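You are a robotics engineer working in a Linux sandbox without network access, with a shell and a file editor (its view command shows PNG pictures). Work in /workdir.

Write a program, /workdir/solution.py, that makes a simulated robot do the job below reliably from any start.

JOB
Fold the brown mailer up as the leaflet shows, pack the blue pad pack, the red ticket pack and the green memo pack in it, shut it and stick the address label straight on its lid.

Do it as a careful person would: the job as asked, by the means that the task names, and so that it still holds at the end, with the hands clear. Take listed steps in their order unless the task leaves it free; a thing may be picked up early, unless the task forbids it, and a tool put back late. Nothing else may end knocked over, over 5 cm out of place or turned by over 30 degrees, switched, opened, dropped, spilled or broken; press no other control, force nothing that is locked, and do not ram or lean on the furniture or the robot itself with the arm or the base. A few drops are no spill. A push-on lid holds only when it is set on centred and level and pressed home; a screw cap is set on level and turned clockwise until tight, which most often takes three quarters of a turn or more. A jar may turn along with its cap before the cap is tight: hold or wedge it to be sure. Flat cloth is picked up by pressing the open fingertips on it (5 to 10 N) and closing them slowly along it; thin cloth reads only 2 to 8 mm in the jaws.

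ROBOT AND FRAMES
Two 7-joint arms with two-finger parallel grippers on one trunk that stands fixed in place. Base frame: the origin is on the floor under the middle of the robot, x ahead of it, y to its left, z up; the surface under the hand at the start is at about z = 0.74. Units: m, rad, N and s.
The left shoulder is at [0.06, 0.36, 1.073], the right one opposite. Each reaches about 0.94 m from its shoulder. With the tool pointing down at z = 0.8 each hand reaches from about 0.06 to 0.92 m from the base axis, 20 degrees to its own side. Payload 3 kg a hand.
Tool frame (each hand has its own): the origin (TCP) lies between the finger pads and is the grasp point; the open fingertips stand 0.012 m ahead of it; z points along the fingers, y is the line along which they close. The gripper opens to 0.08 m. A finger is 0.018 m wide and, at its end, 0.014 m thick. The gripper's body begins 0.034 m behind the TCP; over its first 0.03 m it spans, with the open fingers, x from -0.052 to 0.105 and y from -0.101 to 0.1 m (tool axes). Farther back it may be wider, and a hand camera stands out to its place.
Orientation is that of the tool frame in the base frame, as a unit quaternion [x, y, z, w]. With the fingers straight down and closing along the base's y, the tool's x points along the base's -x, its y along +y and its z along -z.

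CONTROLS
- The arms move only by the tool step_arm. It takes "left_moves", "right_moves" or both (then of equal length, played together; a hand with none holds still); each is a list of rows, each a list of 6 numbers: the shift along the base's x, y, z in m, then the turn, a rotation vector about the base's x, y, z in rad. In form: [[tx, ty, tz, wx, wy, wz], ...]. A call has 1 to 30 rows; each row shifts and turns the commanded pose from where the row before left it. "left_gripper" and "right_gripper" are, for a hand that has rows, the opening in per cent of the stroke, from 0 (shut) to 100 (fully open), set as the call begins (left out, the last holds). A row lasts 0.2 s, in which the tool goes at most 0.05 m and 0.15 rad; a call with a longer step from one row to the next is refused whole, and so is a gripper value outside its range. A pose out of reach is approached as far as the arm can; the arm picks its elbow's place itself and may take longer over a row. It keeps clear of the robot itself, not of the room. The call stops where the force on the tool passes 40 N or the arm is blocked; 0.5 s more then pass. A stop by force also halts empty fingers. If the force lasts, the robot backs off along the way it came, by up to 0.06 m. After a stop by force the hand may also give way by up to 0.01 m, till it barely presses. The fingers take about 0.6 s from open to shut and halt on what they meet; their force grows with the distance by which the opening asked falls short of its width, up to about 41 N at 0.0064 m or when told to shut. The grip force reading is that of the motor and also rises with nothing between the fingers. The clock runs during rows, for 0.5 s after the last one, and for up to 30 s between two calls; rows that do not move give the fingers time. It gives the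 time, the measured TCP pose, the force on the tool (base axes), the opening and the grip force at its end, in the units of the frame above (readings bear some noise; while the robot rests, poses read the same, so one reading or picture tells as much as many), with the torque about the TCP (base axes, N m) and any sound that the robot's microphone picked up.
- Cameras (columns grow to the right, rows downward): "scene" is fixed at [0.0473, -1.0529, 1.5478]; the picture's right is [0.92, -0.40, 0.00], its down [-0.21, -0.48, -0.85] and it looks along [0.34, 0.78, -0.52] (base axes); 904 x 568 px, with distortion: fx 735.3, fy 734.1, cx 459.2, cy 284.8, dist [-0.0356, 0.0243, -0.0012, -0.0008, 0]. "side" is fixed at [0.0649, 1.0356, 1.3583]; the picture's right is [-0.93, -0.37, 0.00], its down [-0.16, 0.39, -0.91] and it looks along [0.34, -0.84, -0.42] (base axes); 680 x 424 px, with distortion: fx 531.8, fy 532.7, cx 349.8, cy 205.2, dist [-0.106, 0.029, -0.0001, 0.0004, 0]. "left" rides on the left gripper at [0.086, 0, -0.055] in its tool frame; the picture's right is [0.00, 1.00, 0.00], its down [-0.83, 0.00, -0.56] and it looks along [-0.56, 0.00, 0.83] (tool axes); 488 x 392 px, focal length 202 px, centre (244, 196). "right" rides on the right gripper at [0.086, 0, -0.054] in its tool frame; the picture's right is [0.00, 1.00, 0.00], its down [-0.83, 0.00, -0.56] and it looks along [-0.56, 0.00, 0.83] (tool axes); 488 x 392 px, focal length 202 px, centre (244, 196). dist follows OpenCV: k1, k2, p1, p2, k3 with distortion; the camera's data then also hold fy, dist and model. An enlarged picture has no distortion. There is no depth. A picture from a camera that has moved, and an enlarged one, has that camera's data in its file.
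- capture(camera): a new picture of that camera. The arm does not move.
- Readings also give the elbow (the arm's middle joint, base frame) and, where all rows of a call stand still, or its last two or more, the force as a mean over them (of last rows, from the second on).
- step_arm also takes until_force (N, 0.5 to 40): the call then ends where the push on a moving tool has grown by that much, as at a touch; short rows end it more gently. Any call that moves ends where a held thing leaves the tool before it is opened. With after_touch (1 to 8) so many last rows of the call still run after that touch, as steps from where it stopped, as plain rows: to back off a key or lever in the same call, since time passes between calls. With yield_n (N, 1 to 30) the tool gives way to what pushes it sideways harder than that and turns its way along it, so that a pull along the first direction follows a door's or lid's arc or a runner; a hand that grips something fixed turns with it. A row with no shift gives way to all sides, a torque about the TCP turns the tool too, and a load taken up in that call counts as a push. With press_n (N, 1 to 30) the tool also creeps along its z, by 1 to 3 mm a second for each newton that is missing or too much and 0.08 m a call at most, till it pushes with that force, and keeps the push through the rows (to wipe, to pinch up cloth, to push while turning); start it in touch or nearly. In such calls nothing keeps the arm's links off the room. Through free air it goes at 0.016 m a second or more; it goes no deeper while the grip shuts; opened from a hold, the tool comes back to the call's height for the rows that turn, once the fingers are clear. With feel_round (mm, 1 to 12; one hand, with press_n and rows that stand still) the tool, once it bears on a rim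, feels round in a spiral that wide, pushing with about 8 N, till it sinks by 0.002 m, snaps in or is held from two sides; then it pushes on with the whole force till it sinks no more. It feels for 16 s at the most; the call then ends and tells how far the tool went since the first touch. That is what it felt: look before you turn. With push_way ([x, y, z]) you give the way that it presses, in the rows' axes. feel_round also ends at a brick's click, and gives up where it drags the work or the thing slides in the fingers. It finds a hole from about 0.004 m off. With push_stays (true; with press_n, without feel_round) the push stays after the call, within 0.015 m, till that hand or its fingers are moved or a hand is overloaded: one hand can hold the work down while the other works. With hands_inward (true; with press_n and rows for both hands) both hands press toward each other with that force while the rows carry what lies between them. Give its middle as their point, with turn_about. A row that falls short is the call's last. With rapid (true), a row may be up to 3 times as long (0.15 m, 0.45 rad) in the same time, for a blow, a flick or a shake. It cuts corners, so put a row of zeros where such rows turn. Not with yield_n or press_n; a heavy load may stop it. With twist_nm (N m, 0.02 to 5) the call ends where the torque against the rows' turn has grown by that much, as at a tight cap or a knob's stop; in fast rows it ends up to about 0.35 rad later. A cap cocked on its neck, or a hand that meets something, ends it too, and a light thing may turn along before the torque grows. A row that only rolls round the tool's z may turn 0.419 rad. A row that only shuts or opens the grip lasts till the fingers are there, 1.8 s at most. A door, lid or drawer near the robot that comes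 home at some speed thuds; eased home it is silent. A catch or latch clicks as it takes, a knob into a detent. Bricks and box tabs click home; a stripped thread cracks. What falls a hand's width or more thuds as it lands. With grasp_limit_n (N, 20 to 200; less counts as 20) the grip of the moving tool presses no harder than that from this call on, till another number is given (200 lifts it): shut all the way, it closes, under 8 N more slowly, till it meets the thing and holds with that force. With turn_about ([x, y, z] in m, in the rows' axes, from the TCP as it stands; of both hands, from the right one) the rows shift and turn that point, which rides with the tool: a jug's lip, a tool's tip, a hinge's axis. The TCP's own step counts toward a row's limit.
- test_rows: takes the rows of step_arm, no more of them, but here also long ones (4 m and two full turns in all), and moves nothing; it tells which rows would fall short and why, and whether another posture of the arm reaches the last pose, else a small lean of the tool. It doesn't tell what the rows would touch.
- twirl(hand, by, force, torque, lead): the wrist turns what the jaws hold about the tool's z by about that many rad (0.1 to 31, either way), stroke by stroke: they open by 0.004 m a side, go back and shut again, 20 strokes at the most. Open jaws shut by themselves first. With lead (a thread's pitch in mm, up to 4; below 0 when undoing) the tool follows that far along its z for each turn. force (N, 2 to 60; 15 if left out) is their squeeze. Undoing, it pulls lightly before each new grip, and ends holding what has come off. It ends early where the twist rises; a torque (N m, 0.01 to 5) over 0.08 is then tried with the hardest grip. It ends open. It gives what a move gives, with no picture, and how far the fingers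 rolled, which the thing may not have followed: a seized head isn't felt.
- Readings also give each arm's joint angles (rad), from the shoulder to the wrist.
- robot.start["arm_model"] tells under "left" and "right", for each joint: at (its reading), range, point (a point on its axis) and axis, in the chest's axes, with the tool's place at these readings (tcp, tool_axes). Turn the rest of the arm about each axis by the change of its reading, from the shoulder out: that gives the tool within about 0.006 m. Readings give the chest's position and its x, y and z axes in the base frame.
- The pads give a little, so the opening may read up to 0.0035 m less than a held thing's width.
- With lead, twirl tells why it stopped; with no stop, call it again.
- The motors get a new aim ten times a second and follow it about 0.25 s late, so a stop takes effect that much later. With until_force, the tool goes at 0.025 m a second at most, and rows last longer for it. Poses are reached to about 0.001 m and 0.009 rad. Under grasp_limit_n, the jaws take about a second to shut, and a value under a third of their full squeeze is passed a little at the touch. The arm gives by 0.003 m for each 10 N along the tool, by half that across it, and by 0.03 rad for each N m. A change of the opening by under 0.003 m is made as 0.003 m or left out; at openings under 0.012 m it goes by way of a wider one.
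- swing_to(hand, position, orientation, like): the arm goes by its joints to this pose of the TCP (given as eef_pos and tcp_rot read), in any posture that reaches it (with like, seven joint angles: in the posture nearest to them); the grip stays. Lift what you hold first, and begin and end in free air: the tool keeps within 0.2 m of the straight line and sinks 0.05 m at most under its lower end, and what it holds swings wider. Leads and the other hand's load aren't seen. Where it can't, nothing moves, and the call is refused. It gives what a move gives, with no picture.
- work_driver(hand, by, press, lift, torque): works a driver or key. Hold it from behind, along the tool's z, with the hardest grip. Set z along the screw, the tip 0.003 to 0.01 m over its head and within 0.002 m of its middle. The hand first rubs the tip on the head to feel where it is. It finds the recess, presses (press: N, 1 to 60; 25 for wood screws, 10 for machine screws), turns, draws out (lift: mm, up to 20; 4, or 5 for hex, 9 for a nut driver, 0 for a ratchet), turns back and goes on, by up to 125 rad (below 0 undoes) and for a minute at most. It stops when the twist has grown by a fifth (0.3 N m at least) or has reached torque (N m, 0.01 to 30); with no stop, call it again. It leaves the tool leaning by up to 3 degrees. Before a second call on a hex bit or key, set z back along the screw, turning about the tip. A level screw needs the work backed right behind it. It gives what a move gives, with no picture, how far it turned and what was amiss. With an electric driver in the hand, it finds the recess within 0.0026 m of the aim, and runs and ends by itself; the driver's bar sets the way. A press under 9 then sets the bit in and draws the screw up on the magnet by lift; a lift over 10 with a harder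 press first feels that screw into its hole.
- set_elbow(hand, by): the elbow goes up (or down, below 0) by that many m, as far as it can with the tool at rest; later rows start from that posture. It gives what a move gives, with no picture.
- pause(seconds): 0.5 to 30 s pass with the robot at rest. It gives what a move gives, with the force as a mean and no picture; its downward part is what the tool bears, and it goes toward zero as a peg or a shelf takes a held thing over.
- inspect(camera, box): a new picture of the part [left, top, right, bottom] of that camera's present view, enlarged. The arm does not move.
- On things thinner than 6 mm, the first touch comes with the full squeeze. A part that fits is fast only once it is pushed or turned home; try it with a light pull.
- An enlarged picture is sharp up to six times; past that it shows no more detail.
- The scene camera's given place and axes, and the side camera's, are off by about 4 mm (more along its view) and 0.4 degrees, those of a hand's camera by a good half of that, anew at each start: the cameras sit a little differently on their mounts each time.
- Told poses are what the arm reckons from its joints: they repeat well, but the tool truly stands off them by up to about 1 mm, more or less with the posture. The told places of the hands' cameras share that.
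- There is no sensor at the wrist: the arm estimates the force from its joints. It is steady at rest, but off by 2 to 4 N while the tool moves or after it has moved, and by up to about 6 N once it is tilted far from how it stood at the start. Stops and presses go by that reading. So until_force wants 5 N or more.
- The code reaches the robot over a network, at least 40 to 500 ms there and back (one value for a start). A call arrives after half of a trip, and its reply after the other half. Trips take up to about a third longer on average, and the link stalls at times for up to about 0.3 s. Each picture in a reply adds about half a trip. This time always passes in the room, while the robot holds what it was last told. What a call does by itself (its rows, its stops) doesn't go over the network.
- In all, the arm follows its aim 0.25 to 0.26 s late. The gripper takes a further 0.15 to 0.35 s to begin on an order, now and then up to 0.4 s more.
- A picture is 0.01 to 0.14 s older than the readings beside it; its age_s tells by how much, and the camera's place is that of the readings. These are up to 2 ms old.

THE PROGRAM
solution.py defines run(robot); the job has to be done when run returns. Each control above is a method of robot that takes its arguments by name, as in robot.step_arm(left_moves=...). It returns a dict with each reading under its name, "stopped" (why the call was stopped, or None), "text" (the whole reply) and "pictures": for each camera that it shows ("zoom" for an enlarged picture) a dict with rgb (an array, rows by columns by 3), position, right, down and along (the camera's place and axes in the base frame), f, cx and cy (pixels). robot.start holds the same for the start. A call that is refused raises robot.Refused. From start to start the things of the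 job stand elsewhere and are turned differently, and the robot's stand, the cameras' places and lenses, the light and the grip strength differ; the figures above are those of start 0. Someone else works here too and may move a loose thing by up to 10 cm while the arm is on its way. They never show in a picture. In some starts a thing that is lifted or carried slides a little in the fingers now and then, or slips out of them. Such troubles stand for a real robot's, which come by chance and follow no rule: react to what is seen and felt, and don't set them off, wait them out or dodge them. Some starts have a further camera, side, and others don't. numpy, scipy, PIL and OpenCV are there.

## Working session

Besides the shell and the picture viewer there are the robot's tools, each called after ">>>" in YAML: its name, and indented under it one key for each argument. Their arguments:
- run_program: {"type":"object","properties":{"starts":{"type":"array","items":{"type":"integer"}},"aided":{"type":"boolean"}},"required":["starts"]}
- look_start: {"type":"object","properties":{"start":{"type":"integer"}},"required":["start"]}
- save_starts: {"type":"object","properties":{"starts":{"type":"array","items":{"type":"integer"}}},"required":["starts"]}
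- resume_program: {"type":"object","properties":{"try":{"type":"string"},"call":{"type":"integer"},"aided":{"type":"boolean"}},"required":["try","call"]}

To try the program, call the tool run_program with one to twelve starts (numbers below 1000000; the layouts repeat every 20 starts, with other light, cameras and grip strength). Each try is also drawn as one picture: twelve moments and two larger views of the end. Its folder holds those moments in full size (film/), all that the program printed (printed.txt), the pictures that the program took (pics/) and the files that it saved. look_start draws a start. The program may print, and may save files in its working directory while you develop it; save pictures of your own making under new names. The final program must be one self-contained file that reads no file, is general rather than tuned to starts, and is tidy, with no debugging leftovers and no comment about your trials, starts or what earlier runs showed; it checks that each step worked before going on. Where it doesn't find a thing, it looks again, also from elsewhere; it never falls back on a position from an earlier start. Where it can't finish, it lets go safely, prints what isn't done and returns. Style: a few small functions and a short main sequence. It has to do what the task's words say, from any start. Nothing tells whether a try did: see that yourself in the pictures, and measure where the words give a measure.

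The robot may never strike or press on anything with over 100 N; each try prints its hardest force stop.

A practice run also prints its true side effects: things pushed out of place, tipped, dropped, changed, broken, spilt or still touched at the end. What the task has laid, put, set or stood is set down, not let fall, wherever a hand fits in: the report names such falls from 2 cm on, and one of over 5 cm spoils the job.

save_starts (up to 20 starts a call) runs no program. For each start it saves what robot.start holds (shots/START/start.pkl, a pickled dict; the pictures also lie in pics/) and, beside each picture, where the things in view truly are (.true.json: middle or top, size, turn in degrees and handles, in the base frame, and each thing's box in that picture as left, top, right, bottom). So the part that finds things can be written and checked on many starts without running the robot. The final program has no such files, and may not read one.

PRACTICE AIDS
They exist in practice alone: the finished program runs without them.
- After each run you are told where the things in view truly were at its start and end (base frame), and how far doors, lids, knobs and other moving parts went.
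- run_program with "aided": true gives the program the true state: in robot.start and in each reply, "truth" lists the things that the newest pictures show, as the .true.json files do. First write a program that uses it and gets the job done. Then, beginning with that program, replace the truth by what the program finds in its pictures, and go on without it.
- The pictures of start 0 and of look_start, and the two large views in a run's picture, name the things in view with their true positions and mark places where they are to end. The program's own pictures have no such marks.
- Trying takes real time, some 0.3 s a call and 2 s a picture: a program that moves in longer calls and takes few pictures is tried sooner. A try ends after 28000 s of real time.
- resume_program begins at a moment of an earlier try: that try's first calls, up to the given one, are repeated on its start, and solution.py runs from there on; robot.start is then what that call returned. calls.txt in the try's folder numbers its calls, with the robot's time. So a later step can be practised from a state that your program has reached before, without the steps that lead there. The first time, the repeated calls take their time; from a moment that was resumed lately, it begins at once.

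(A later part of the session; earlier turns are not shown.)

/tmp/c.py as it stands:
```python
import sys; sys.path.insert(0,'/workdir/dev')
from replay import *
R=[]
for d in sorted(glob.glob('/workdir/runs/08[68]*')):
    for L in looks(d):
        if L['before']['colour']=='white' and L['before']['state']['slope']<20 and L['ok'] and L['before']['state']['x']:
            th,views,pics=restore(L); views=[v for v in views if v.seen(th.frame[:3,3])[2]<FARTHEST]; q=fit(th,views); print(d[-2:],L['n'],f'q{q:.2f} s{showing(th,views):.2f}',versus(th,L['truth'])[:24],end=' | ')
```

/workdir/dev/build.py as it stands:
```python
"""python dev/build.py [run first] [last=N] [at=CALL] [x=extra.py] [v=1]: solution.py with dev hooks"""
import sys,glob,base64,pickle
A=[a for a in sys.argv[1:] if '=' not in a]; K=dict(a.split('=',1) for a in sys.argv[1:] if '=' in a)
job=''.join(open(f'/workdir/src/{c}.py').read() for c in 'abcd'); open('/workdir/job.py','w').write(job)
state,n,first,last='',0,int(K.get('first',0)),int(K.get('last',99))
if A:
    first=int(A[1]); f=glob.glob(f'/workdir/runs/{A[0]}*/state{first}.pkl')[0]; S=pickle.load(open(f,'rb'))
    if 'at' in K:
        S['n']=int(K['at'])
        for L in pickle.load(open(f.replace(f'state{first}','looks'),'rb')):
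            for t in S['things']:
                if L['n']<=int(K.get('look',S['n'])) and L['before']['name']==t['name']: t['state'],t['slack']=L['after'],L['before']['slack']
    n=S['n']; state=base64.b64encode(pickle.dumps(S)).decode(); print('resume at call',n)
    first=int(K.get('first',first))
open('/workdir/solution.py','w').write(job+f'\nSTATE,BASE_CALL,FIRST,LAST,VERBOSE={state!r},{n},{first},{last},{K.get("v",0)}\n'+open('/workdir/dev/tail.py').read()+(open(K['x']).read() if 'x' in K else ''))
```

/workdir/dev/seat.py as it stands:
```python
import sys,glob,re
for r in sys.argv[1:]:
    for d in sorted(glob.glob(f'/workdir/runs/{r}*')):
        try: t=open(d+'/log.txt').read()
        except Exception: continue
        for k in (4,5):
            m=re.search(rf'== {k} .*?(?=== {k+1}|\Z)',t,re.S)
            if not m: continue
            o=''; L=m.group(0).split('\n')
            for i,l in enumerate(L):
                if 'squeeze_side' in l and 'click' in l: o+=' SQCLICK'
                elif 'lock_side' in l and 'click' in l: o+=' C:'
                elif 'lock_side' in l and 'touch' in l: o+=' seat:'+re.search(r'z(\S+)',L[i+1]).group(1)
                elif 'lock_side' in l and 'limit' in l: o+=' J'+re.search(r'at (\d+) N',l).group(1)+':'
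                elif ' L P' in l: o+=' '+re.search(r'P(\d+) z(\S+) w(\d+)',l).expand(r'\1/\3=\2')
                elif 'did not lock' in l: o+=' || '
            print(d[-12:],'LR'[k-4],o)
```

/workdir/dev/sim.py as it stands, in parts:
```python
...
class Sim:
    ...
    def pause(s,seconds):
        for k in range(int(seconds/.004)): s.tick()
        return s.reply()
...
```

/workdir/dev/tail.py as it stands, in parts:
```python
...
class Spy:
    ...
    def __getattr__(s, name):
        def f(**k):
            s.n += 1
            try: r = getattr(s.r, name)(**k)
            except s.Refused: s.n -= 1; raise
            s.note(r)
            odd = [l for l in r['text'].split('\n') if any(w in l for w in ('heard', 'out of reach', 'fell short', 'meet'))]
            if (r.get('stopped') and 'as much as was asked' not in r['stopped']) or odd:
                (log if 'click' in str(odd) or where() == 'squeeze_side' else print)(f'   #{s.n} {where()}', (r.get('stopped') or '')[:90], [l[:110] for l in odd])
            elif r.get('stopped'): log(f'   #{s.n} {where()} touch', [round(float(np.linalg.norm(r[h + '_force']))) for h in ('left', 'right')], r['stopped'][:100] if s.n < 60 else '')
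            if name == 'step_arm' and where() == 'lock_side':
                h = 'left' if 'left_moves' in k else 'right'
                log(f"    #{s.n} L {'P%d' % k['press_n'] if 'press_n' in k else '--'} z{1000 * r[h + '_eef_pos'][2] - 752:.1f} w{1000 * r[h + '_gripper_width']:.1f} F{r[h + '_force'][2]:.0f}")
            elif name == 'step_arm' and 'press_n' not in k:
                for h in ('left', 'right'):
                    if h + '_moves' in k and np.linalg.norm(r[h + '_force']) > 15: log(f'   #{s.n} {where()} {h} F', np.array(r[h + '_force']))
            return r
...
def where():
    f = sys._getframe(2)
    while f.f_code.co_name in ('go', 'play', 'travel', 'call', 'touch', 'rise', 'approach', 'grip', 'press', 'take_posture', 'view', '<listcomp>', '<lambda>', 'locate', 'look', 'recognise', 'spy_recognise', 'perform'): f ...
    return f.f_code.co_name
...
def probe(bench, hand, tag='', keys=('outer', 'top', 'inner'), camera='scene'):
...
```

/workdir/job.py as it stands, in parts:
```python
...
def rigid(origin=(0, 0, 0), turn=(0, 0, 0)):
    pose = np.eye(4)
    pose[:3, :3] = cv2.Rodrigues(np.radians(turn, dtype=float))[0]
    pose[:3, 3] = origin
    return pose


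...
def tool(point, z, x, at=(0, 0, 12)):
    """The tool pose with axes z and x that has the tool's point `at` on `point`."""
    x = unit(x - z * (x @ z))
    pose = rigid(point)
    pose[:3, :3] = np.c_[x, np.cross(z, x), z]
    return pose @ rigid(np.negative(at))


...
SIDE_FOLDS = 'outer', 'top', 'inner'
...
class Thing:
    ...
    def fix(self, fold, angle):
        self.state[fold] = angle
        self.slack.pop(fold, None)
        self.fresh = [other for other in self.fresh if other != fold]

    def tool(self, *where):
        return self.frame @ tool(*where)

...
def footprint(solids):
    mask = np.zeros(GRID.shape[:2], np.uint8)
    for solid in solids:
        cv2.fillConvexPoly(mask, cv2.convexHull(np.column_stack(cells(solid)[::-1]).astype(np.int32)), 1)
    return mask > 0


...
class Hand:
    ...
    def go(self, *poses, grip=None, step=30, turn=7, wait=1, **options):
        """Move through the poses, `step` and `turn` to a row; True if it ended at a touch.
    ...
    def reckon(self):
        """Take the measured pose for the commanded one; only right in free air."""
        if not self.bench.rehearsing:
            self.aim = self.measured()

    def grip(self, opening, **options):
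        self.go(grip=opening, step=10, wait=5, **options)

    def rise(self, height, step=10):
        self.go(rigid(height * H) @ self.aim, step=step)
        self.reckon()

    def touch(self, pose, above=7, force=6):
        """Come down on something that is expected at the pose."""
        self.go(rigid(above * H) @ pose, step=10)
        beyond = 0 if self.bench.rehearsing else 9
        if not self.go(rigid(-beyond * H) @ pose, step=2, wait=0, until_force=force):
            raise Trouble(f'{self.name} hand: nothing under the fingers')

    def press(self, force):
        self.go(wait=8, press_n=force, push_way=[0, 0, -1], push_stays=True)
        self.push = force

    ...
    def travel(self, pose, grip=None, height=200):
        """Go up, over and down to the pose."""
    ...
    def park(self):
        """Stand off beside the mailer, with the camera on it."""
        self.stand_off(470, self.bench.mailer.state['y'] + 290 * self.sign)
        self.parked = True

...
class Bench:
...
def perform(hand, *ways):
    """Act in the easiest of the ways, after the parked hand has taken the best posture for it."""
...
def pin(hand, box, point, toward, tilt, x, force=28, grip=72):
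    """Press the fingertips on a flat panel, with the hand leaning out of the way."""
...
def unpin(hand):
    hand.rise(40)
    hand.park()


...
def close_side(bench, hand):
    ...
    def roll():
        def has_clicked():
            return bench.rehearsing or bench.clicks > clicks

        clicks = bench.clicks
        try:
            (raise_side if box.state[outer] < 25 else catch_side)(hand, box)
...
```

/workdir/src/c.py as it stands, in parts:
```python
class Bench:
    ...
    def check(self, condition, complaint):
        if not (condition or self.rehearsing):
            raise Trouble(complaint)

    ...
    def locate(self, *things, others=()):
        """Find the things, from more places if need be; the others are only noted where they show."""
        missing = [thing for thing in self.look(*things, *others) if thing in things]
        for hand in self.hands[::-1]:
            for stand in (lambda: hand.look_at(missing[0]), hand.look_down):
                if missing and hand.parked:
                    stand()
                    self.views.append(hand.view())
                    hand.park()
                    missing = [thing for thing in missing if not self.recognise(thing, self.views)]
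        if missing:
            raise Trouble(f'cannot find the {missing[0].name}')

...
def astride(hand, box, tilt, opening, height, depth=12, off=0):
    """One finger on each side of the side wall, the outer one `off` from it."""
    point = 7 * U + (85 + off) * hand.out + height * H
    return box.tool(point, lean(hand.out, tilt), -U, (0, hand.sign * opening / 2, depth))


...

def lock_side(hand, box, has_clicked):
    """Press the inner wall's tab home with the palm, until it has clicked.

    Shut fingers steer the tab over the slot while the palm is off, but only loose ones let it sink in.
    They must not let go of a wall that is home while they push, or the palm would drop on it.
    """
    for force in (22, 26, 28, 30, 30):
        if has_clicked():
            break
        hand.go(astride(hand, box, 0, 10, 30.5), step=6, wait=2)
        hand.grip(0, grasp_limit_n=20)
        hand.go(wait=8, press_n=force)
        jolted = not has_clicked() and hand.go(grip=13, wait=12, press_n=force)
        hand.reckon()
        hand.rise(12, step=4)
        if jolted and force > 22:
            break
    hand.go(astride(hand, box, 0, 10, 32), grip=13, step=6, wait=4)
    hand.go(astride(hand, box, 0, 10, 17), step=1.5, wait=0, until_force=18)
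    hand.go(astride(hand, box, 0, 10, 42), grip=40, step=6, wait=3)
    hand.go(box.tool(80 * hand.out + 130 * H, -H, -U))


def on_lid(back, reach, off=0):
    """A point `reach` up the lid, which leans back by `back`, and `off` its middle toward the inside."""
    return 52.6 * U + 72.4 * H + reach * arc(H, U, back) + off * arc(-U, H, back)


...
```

View /workdir/pics/a.png

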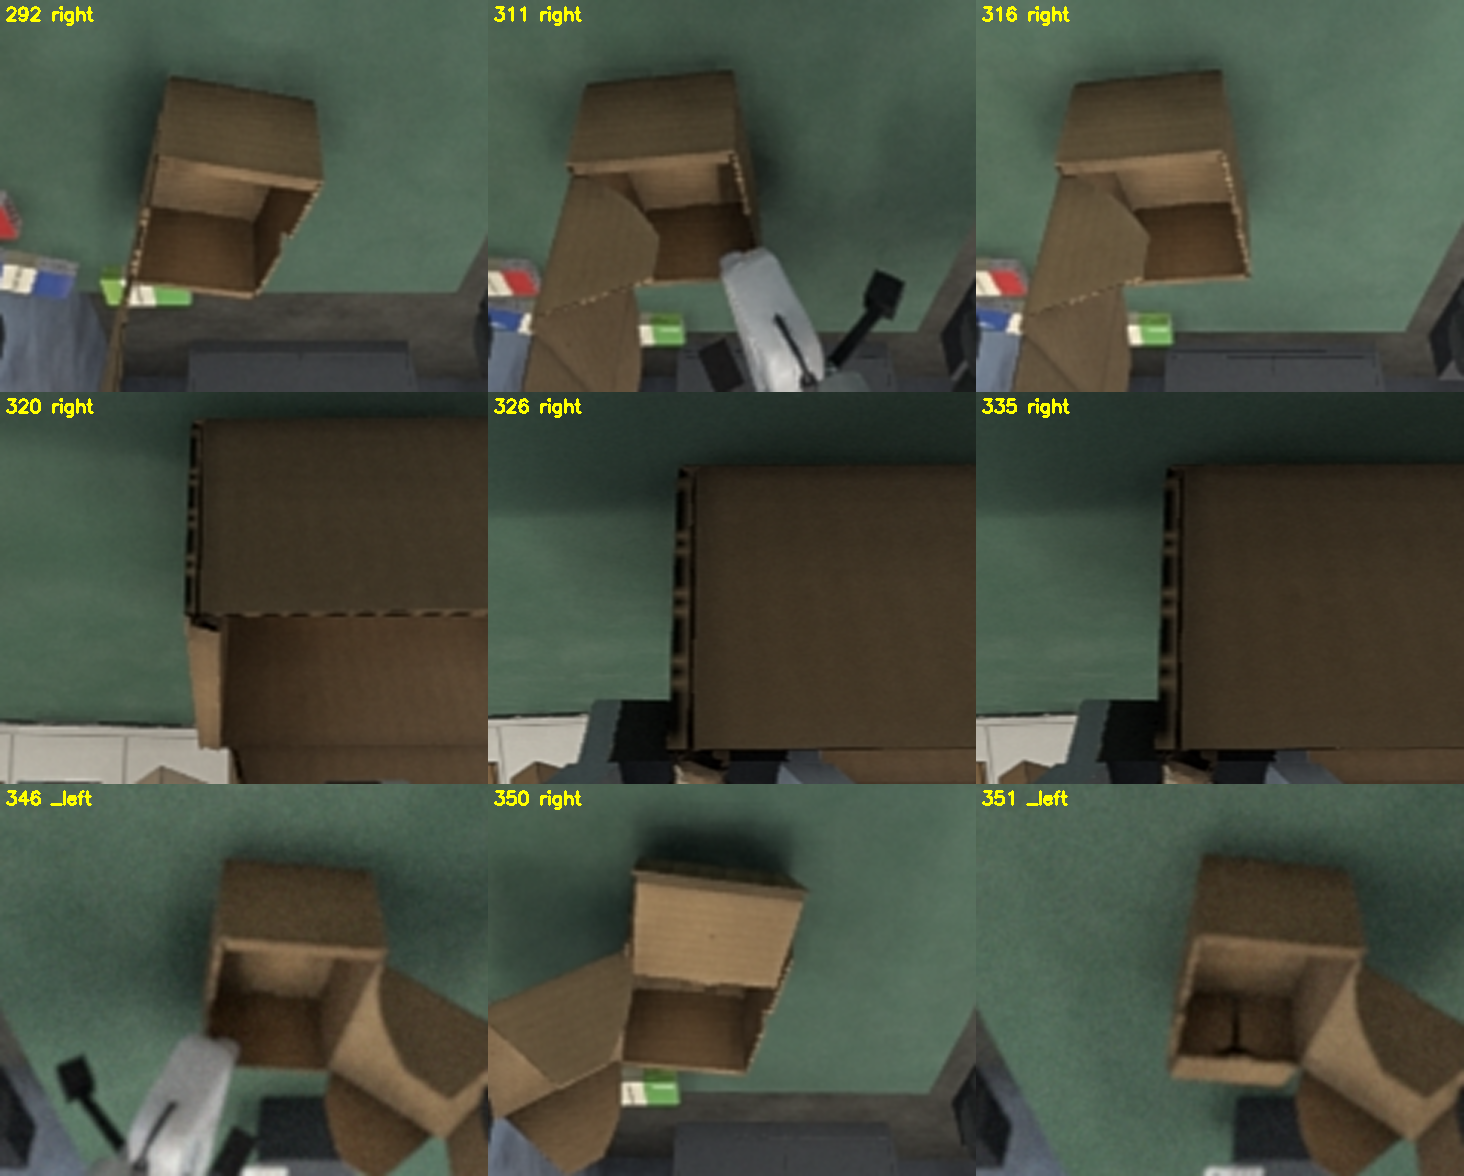

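```bash
cd /workdir && export OMP_NUM_THREADS=1 OPENBLAS_NUM_THREADS=1; python - <<'E'
import sys,re
sys.path.insert(0,'dev'); from sub import sub
s=open('src/c.py').read()
a=s.index('def lock_side('); b=s.index('def on_lid(')
s=s[:a]+'''def is_seated(hand, box):
    """Feel for the side wall's top with the palm; it lies lower once the tab is in its slot."""
    hand.go(astride(hand, box, 0, 10, 32), grip=13, step=6, wait=4)
    hand.go(astride(hand, box, 0, 10, 17), step=1.5, wait=0, until_force=18)
    return hand.aim[2, 3] < astride(hand, box, 0, 10, 29)[2, 3]


def lock_side(hand, box):
    """Press the inner wall's tab home with the palm; True if it has clicked or is felt to be seated.

    Shut fingers steer the tab over the slot while the palm is off, but only loose ones let it sink in.
    They must not let go of a wall that is home while they push, or the palm would drop on it.
    """
    bench, clicks = hand.bench, hand.bench.clicks
    for force in (22, 26, 28, 30, 30):
        hand.go(astride(hand, box, 0, 10, 30.5), step=6, wait=2)
        hand.grip(0, grasp_limit_n=20)
        hand.go(wait=8, press_n=force)
        jolted = bench.clicks == clicks and hand.go(grip=13, wait=12, press_n=force)
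        hand.reckon()
        hand.rise(12, step=4)
        if bench.clicks > clicks or (jolted and force > 22):
            break
    return is_seated(hand, box) or bench.clicks > clicks


def leave_side(hand, box):
    hand.go(astride(hand, box, 0, 10, 42), grip=40, step=6, wait=3)
    hand.go(box.tool(80 * hand.out + 130 * H, -H, -U))
    hand.park()


'''+s[b:]
open('src/c.py','w').write(s)
sub('d', '''        def has_clicked():
            return bench.rehearsing or bench.clicks > clicks

        clicks = bench.clicks
''','''        clicks, locked = bench.clicks, False
''')
sub('d', '''            lock_side(hand, box, has_clicked)
        finally:
            for fold in SIDE_FOLDS:
                if has_clicked():
''','''            locked = (bench.clicks > clicks and is_seated(hand, box)) or lock_side(hand, box)
        finally:
            for fold in SIDE_FOLDS:
                if locked:
''')
sub('d', '''        hand.park()
        bench.check(box.state[outer] == 90, f'the {hand.name} side wall did not lock')
''','''        leave_side(hand, box)
        bench.check(locked, f'the {hand.name} side wall did not lock')
''')
t=open('dev/tail.py').read()
t=t.replace("where() == 'lock_side'","where() in ('lock_side', 'is_seated')")
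open('dev/tail.py','w').write(t)
t=open('dev/seat.py').read().replace("elif 'lock_side' in l and 'touch' in l","elif ('lock_side' in l or 'is_seated' in l) and 'touch' in l").replace("elif 'lock_side' in l and 'click' in l","elif ('lock_side' in l or 'is_seated' in l) and 'click' in l")
open('dev/seat.py','w').write(t)
E
cat > dev/e.py <<'E'
def SETUP(bench):
    bench.claimed = footprint([])
    hand, box = bench.right, bench.mailer
    bench.left.parked = True
    probe(bench, hand, 'before')
    a = is_seated(hand, box); probe(bench, hand, f'seated {a}')
    if not a:
        a = lock_side(hand, box); probe(bench, hand, f'locked {a}')
    for fold in (*SIDE_FOLDS, 'front ear', 'back ear'): box.fix(f'right {fold}', 90)
    leave_side(hand, box); probe(bench, hand, 'left')
    box.state.update(front=89, back=89)
    box.slack.update(lid=3, tuck=4)
E
python dev/build.py 109_start168 5 at=286 first=6 last=8 x=dev/e.py v=1
```

```text
resume at call 286
```

>>> resume_program:
  try: "109_start168"
  call: 286
  aided: true

```text
start 168: the program ran to its end; ended at 927 s after 74 calls; force stops 0; side effects: none; picture: runs/110_start168/film.png
truly, at the start (base frame, m): brown mailer middle [0.367, -0.053, 0.741], turned -106.0 degrees; blue pad pack middle [0.519, 0.225, 0.748], turned -174.0 degrees; brown mailer inside top [0.371, -0.055, 0.743], turned -106.0 degrees; red ticket pack middle [0.56, 0.128, 0.748], turned -166.0 degrees; green memo pack middle [0.378, 0.264, 0.748], turned 37.0 degrees; address label middle [0.484, -0.309, 0.816], turned -92.0 degrees; label feeder middle [0.537, -0.311, 0.777], turned -92.0 degrees; brown mailer right lid wing middle [0.505, -0.195, 0.741], turned to 0.0 degrees (shut 90.0, open 0.0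); brown mailer lid middle [0.533, -0.101, 0.741], turned to -0.0 degrees (shut 90.0, open 0.0); brown mailer tuck flap middle [0.612, -0.124, 0.741], turned to -0.0 degrees (shut 90.0, open 0.0); brown mailer right back ear middle [0.421, -0.176, 0.741], turned to 0.0 degrees (shut 90.0, open 0.0); brown mailer back wall middle [0.451, -0.078, 0.741], turned to -0.0 degrees (shut 90.0, open 0.0); brown mailer left inner wall middle [0.422, 0.135, 0.741], turned to -0.0 degrees (shut 90.0, open 0.0); brown mailer left lid wing middle [0.56, -0.007, 0.741], turned to 0.0 degrees (shut 90.0, open 0.0); brown mailer left wall top middle [0.411, 0.098, 0.741], turned to -0.0 degrees (shut 90.0, open 0.0); brown mailer right outer wall middle [0.335, -0.168, 0.741], turned to -0.0 degrees (shut 90.0, open 0.0)
truly, at the end (base frame, m): brown mailer middle [0.497, 0.042, 0.741], turned -97.0 degrees; blue pad pack middle [0.701, 0.269, 0.748], turned 158.0 degrees; brown mailer inside top [0.501, 0.041, 0.743], turned -97.0 degrees; red ticket pack middle [0.723, 0.17, 0.748], turned -180.0 degrees; green memo pack middle [0.57, 0.301, 0.748], turned 0.0 degrees; address label middle [0.484, -0.309, 0.816], turned -92.0 degrees; label feeder middle [0.537, -0.311, 0.777], turned -92.0 degrees; brown mailer right lid wing middle [0.566, -0.037, 0.861], turned to 94.4 degrees (shut 90.0, open 0.0); brown mailer right wall top middle [0.487, -0.038, 0.813], turned to 90.4 degrees (shut 90.0, open 0.0); brown mailer left wall top middle [0.507, 0.121, 0.813], turned to 87.2 degrees (shut 90.0, open 0.0); brown mailer left lid wing middle [0.584, 0.103, 0.861], turned to 90.4 degrees (shut 90.0, open 0.0); brown mailer right outer wall middle [0.486, -0.041, 0.777], turned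 to 89.6 degrees (shut 90.0, open 0.0); brown mailer left front ear middle [0.478, 0.125, 0.776], turned to 89.5 degrees (shut 90.0, open 0.0); brown mailer left outer wall middle [0.508, 0.125, 0.777], turned to 89.6 degrees (shut 90.0, open 0.0); brown mailer right back ear middle [0.515, -0.041, 0.775], turned to 89.5 degrees (shut 90.0, open 0.0); brown mailer right inner wall middle [0.487, -0.034, 0.778], turned to 89.1 degrees (shut 90.0, open 0.0)
truly, parts that move: brown mailer right lid wing turns from 90 (shut) to 0 (open) degrees: 0 at the start, -12.6 to 168.1 on the way, 94.4 at the end; brown mailer lid turns from 90 (shut) to 0 (open) degrees: -0 at the start, -104.1 to 12.4 on the way, -57.5 at the end; brown mailer tuck flap turns from 90 (shut) to 0 (open) degrees: -0 at the start, -0 to 114.3 on the way, 59.9 at the end; brown mailer right back ear turns from 90 (shut) to 0 (open) degrees: 0 at the start, -20.5 to 166.8 on the way, 89.5 at the end; brown mailer back wall turns from 90 (shut) to 0 (open) degrees: -0 at the start, -0 to 145.3 on the way, 90.4 at the end; brown mailer left inner wall turns from 90 (shut) to 0 (open) degrees: -0 at the start, -0 to 108.1 on the way, 92.2 at the end; brown mailer left lid wing turns from 90 (shut) to 0 (open) degrees: 0 at the start, -0.6 to 161.8 on the way, 90.4 at the end; brown mailer left wall top turns from 90 (shut) to 0 (open) degrees: -0 at the start, -0 to 92.2 on the way, 87.2 at the end
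#287 before tab77.0,2.0 tip78.4,33.1  90 77 103 b88 f89 t1 [7 4 3] w11.5 g44 [ 0 -2  5] 
    #288 L -- z30.1 w13.4 F2
   #289 is_seated touch [4, 3] 
    #289 L -- z29.9 w13.3 F2
#290 seated False tab75.2,2.9 tip80.9,29.8  90 70 109 b88 f89 t0 [7 1 1] w13.3 g0 [ 1 -2  2] 
    #291 L -- z30.1 w13.3 F-1
    #292 L -- z30.1 w9.1 F-1
    #293 L P22 z29.5 w9.4 F21
   #294 lock_side  ['heard: click']
    #294 L P22 z27.5 w13.4 F22
    #295 L -- z28.4 w13.4 F-1
    #296 L -- z32.1 w13.4 F-2
   #297 is_seated touch [2, 2] 
    #297 L -- z27.5 w13.4 F-1
#298 locked True tab75.7,0.3 tip78.8,27.4  90 92 87 b89 f89 t0 [8 1 1] w13.4 g0 [ 2  0 -1] CLICK
#302 left tab75.7,0.3 tip285.5,259.4  90 92 87 bnan fnan t0 [8 0 1] w80.0 g0 [ 1 -1 -1] 
== 6 fold the right wing #302 780s cpu 0
 #304 780s locate_all brown [491.   99.7 -14.3] q0.99 s0.80 err[-2.   0.7 -0.3] 
 #304 780s locate_all blue [696.7 272.  -22.4] q0.96 s0.75 err[-4.3  3.  -0.4]
 #304 780s locate_all red [717.2 170.9   1.2] q0.81 s0.83 err[-5.8  0.9  1.2]
 #304 780s locate_all green [568.2 301.2  -0.1] q0.92 s0.79 err[-1.8  0.2 -0.1]
  place [510.  -32.    7.5]
 #308 792s hold_side brown [493.9 100.2 -14.2] q0.96 s0.75 err[ 0.9  1.2 -0.2] 
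 #314 806s action brown [508.2 -31.4   7.7] q1.00 s0.80 err[-1.8  0.6 -0.3] 
 #323 832s crease brown [508.5 -30.9   8.2] q1.00 s0.75 err[-2.5  0.1  0.2] rwing=92/94
== 7 fold the left wing and the tuck #326 842s cpu 4
 #328 842s locate_all brown [509.  -30.9   8.3] q1.00 s0.80 err[-2.   0.1  0.3] 
 #328 842s locate_all blue [697.7 269.5 -22.4] q1.00 s0.75 err[-3.3  0.5 -0.4]
 #328 842s locate_all red [718.3 173.6  -0.8] q0.81 s0.75 err[-4.7  3.6 -0.8]
 #328 842s locate_all green [568.8 300.1  -0.1] q1.00 s0.75 err[-1.2 -0.9 -0.1]
  place [498.   40.   -7.5]
 #332 853s hold_side brown [510.5 -31.3   8.2] q0.99 s0.77 err[-0.5 -0.3  0.2] 
 #338 864s action brown [495.4  42.5  -7.2] q0.99 s0.75 err[-1.6  0.5  0.8] 
 #347 889s crease brown [494.4  42.5  -6.9] q1.00 s0.88 err[-2.6  0.5  0.1] lwing=92/91
 #357 917s crease brown [494.7  42.7  -7.1] q1.00 s0.64 err[-2.3  0.7 -0.1] lid=-61/-58 tuck=58/60
END #360 927s cpu 8
```

```bash
cd /workdir && export OMP_NUM_THREADS=1 OPENBLAS_NUM_THREADS=1; ls runs/109_start154; cat > dev/e.py <<'E'
def SETUP(bench):
    bench.claimed = footprint([])
    box = bench.mailer
    for hand in (bench.left, bench.right):
        probe(bench, hand, 'before', camera=hand.name)
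        pose = box.tool(7 * U + 80 * hand.out + 75 * H, -H, hand.out)
        hand.travel(rigid(30 * H) @ pose, 0)
        hand.touch(pose); probe(bench, hand, 'touch', camera=hand.name)
        for f in (8, 14, 22):
            hand.press(f); probe(bench, hand, f'press {f}', camera=hand.name)
        hand.rise(40); probe(bench, hand, 'off', camera=hand.name)
        hand.park()
        bench.robot.pause(seconds=30); probe(bench, hand, 'later', camera=hand.name)
E
python dev/build.py 109_start154 12 x=dev/e.py v=1
```

```text
calls.txt
film
film.png
log.txt
looks.pkl
pics
printed.txt
solution.py
state0.pkl
state1.pkl
state10.pkl
state11.pkl
state12.pkl
state2.pkl
state3.pkl
state4.pkl
state5.pkl
state6.pkl
state7.pkl
state8.pkl
state9.pkl
resume at call 573
```

>>> resume_program:
  try: "109_start154"
  call: 573
  aided: true

```text
start 154: the program ran to its end; ended at 1464 s after 32 calls; force stops 1, the hardest at 40 N; side effects: none; picture: runs/111_start154/film.png
truly, at the start (base frame, m): brown mailer middle [0.396, 0.057, 0.741], turned -75.0 degrees; blue pad pack middle [0.64, 0.353, 0.748], turned 23.0 degrees; brown mailer inside top [0.4, 0.058, 0.743], turned -75.0 degrees; red ticket pack middle [0.596, 0.253, 0.748], turned 165.0 degrees; green memo pack middle [0.391, 0.344, 0.748], turned 71.0 degrees; address label middle [0.574, -0.165, 0.816], turned -111.0 degrees; brown mailer right back ear middle [0.505, -0.02, 0.741], turned to 0.0 degrees (shut 90.0, open 0.0); brown mailer right lid wing middle [0.587, 0.007, 0.741], turned to 0.0 degrees (shut 90.0, open 0.0); brown mailer back wall middle [0.48, 0.08, 0.741], turned to -0.0 degrees (shut 90.0, open 0.0); brown mailer right outer wall middle [0.427, -0.058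, 0.741], turned to -0.0 degrees (shut 90.0, open 0.0); brown mailer lid middle [0.563, 0.102, 0.741], turned to -0.0 degrees (shut 90.0, open 0.0); label feeder middle [0.624, -0.184, 0.777], turned -111.0 degrees; brown mailer right wall top middle [0.437, -0.095, 0.741], turned to -0.0 degrees (shut 90.0, open 0.0); brown mailer right inner wall middle [0.447, -0.132, 0.741], turned to -0.0 degrees (shut 90.0, open 0.0); brown mailer left inner wall middle [0.346, 0.246, 0.741], turned to -0.0 degrees (shut 90.0, open 0.0); brown mailer left lid wing middle [0.537, 0.197, 0.741], turned to 0.0 degrees (shut 90.0, open 0.0)
truly, at the end (base frame, m): brown mailer middle [0.504, 0.027, 0.741], turned -93.0 degrees; blue pad pack middle [0.504, 0.021, 0.751], turned 86.0 degrees; brown mailer inside top [0.508, 0.027, 0.743], turned -93.0 degrees; red ticket pack middle [0.504, 0.029, 0.767], turned -94.0 degrees; green memo pack middle [0.504, 0.029, 0.783], turned 86.0 degrees; address label middle [0.503, 0.008, 0.812], turned -94.0 degrees; brown mailer left wall top middle [0.509, 0.107, 0.812], turned to 93.1 degrees (shut 90.0, open 0.0); brown mailer right wall top middle [0.5, -0.053, 0.812], turned to 92.5 degrees (shut 90.0, open 0.0); label feeder middle [0.624, -0.184, 0.777], turned -112.0 degrees; brown mailer left front ear middle [0.48, 0.109, 0.776], turned to 89.5 degrees (shut 90.0, open 0.0); brown mailer left outer wall middle [0.509, 0.11, 0.777], turned to 89.6 degrees (shut 90.0, open 0.0); brown mailer right outer wall middle [0.499, -0.057, 0.777], turned to 89.6 degrees (shut 90.0, open 0.0); brown mailer right lid wing middle [0.502, -0.046, 0.784], turned to 89.3 degrees (shut 90.0, open 0.0); brown mailer left lid wing middle [0.511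, 0.099, 0.784], turned to 89.7 degrees (shut 90.0, open 0.0); brown mailer right front ear middle [0.471, -0.051, 0.776], turned to 89.5 degrees (shut 90.0, open 0.0); brown mailer left inner wall middle [0.509, 0.103, 0.778], turned to 86.3 degrees (shut 90.0, open 0.0)
truly, parts that move: brown mailer right back ear turns from 90 (shut) to 0 (open) degrees: 0 at the start, -20.9 to 169.1 on the way, 90 at the end; brown mailer right lid wing turns from 90 (shut) to 0 (open) degrees: 0 at the start, -12 to 160.8 on the way, 89.3 at the end; brown mailer back wall turns from 90 (shut) to 0 (open) degrees: -0 at the start, -0 to 145.4 on the way, 90.9 at the end; brown mailer right outer wall turns from 90 (shut) to 0 (open) degrees: -0 at the start, -0 to 90.4 on the way, 89.6 at the end; brown mailer lid turns from 90 (shut) to 0 (open) degrees: -0 at the start, -102.3 to 91.5 on the way, 91.5 at the end; brown mailer right wall top turns from 90 (shut) to 0 (open) degrees: -0 at the start, -0.4 to 98.8 on the way, 92.5 at the end; brown mailer right inner wall turns from 90 (shut) to 0 (open) degrees: -0 at the start, -0 to 110.5 on the way, 86.9 at the end; brown mailer left inner wall turns from 90 (shut) to 0 (open) degrees: -0 at the start, -0 to 110.6 on the way, 86.3 at the end
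#574 before tabnan,nan tip288.0,260.1  90 81 nan bnan fnan t0 [0 0 1] w79.9 g0 [0 0 0] 
   #577 SETUP touch [4, 3] 
#578 touch tab75.8,1.2 tip80.3,75.2  90 84 95 b91 f89 t0 [0 0 1] w0.0 g16 [-1  3 -2] 
#580 press 8 tab75.8,0.6 tip79.4,74.2  90 89 91 b91 f89 t0 [0 0 1] w0.0 g16 [-6  4  9] 
#582 press 14 tab75.8,0.4 tip79.4,74.0  90 91 89 b91 f89 t0 [0 0 1] w0.0 g15 [-7  5 14] 
#584 press 22 tab75.8,0.1 tip79.3,73.8  90 93 86 b91 f89 t0 [0 0 1] w0.0 g15 [-10   6  21] 
#586 off tab75.7,0.2 tip80.2,103.4  90 93 86 b91 f89 t0 [0 1 1] w0.0 g16 [ 1  2 -3] 
#589 later tabnan,nan tip288.0,260.6  90 93 nan bnan fnan t0 [0 1 1] w79.9 g0 [ 1  2 -1] 
#590 before tab75.8,0.9 tip289.5,260.0  90 87 93 bnan fnan t0 [0 1 1] w79.9 g0 [-3  1  1] 
   #593 SETUP touch [4, 3] 
#594 touch tab75.8,0.9 tip80.0,74.7  90 87 92 b91 f89 t0 [0 1 1] w0.0 g13 [-2 -1  2] 
#596 press 8 tab75.8,0.9 tip79.9,74.5  90 87 92 b91 f89 t0 [0 1 1] w0.0 g12 [-2 -1  9] 
#598 press 14 tab75.8,0.5 tip79.1,74.1  90 89 90 b91 f89 t0 [0 1 1] w0.0 g13 [-2 -2 14] 
#600 press 22 tab75.8,0.2 tip79.0,73.8  90 92 87 b91 f89 t0 [0 1 1] w0.0 g13 [-4 -4 22] 
#602 off tab75.7,0.3 tip80.8,105.1  90 92 87 b91 f89 t0 [0 1 1] w0.0 g13 [-1  0  1] 
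#605 later tabnan,nan tip291.4,260.7  90 92 nan bnan fnan t0 [0 1 1] w79.9 g0 [ 1 -2  2] 
END #605 1463s cpu 0
```

```bash
cd /workdir && export OMP_NUM_THREADS=1 OPENBLAS_NUM_THREADS=1; grep -n "^RIM\|RIM =\|, RIM" src/a.py; python - <<'E'
import sys,re
sys.path.insert(0,'dev'); from sub import sub
sub('d', '''def bring_label(bench):
''','''def firm_sides(bench):
    """Press the side walls' tops level again, since pinching them eases the tabs up in their slots."""
    box = bench.mailer
    for hand in bench.hands:
        perform(hand, lambda: (pin(hand, box, 80 * hand.out + 72 * H, U, 0, hand.out, 16, 0), unpin(hand)))


def bring_label(bench):
''')
sub('d', '''    ('shut the lid', shut_lid),
''','''    ('shut the lid', shut_lid),
    ('press the side walls home', firm_sides),
''')
E
cat > dev/e.py <<'E'
def SETUP(bench):
    bench.claimed = footprint([])
E
python dev/build.py 109_start154 12 first=10 last=11 x=dev/e.py v=1
```

```text
107:RIM = 74.0
resume at call 573
```

>>> resume_program:
  try: "109_start154"
  call: 573

```text
start 154: the program ran to its end; ended at 1392 s after 17 calls; force stops 0; side effects: none; picture: runs/112_start154/film.png
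truly, at the start (base frame, m): brown mailer middle [0.396, 0.057, 0.741], turned -75.0 degrees; blue pad pack middle [0.64, 0.353, 0.748], turned 23.0 degrees; brown mailer inside top [0.4, 0.058, 0.743], turned -75.0 degrees; red ticket pack middle [0.596, 0.253, 0.748], turned 165.0 degrees; green memo pack middle [0.391, 0.344, 0.748], turned 71.0 degrees; address label middle [0.574, -0.165, 0.816], turned -111.0 degrees; brown mailer right back ear middle [0.505, -0.02, 0.741], turned to 0.0 degrees (shut 90.0, open 0.0); brown mailer right lid wing middle [0.587, 0.007, 0.741], turned to 0.0 degrees (shut 90.0, open 0.0); brown mailer back wall middle [0.48, 0.08, 0.741], turned to -0.0 degrees (shut 90.0, open 0.0); brown mailer right outer wall middle [0.427, -0.058, 0.741], turned to -0.0 degrees (shut 90.0, open 0.0); brown mailer lid middle [0.563, 0.102, 0.741], turned to -0.0 degrees (shut 90.0, open 0.0); label feeder middle [0.624, -0.184, 0.777], turned -111.0 degrees; brown mailer right wall top middle [0.437, -0.095, 0.741], turned to -0.0 degrees (shut 90.0, open 0.0); brown mailer right inner wall middle [0.447, -0.132, 0.741], turned to -0.0 degrees (shut 90.0, open 0.0); brown mailer left inner wall middle [0.346, 0.246, 0.741], turned to -0.0 degrees (shut 90.0, open 0.0); brown mailer left lid wing middle [0.537, 0.197, 0.741], turned to 0.0 degrees (shut 90.0, open 0.0)
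truly, at the end (base frame, m): address label middle [0.503, 0.007, 0.812], turned -94.0 degrees; brown mailer right wall top middle [0.499, -0.054, 0.812], turned to 90.5 degrees (shut 90.0, open 0.0); brown mailer left wall top middle [0.509, 0.107, 0.813], turned to 90.1 degrees (shut 90.0, open 0.0); label feeder middle [0.624, -0.184, 0.777], turned -112.0 degrees; brown mailer right outer wall middle [0.499, -0.057, 0.777], turned to 89.6 degrees (shut 90.0, open 0.0); brown mailer left outer wall middle [0.509, 0.11, 0.777], turned to 89.6 degrees (shut 90.0, open 0.0); brown mailer left lid wing middle [0.51, 0.098, 0.784], turned to 89.7 degrees (shut 90.0, open 0.0); brown mailer right inner wall middle [0.5, -0.05, 0.778], turned to 88.9 degrees (shut 90.0, open 0.0); brown mailer left inner wall middle [0.508, 0.103, 0.778], turned to 89.3 degrees (shut 90.0, open 0.0); brown mailer lid middle [0.504, 0.026, 0.81], turned to 91.5 degrees (shut 90.0, open 0.0); brown mailer front wall middle [0.452, 0.029, 0.777], turned to 89.3 degrees (shut 90.0, open 0.0); brown mailer back wall middle [0.555, 0.024, 0.777], turned to 91.0 degrees (shut 90.0, open 0.0)
truly, parts that move: brown mailer right back ear turns from 90 (shut) to 0 (open) degrees: 0 at the start, 0 to 0 on the way, 0 at the end; brown mailer right lid wing turns from 90 (shut) to 0 (open) degrees: 0 at the start, 0 to 89.3 on the way, 89.3 at the end; brown mailer back wall turns from 90 (shut) to 0 (open) degrees: -0 at the start, -0 to 91.1 on the way, 91 at the end; brown mailer right outer wall turns from 90 (shut) to 0 (open) degrees: -0 at the start, -0 to 90.3 on the way, 89.6 at the end; brown mailer lid turns from 90 (shut) to 0 (open) degrees: -0 at the start, -0 to 91.5 on the way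, 91.5 at the end; brown mailer right wall top turns from 90 (shut) to 0 (open) degrees: -0 at the start, -0 to 90.5 on the way, 90.5 at the end; brown mailer right inner wall turns from 90 (shut) to 0 (open) degrees: -0 at the start, -0 to 92.6 on the way, 88.9 at the end; brown mailer left inner wall turns from 90 (shut) to 0 (open) degrees: -0 at the start, -0 to 98 on the way, 89.3 at the end
== 10 press the side walls home #573 1357s cpu 0
 #577 1364s pin brown [503.6  25.8  -3.7] q0.99 s0.73 
   #579 pin touch [3, 2] 
 #585 1380s pin brown [504.4  26.   -3.6] q1.00 s0.80 
   #587 pin touch [2, 1] 
END #590 1392s cpu 1
```

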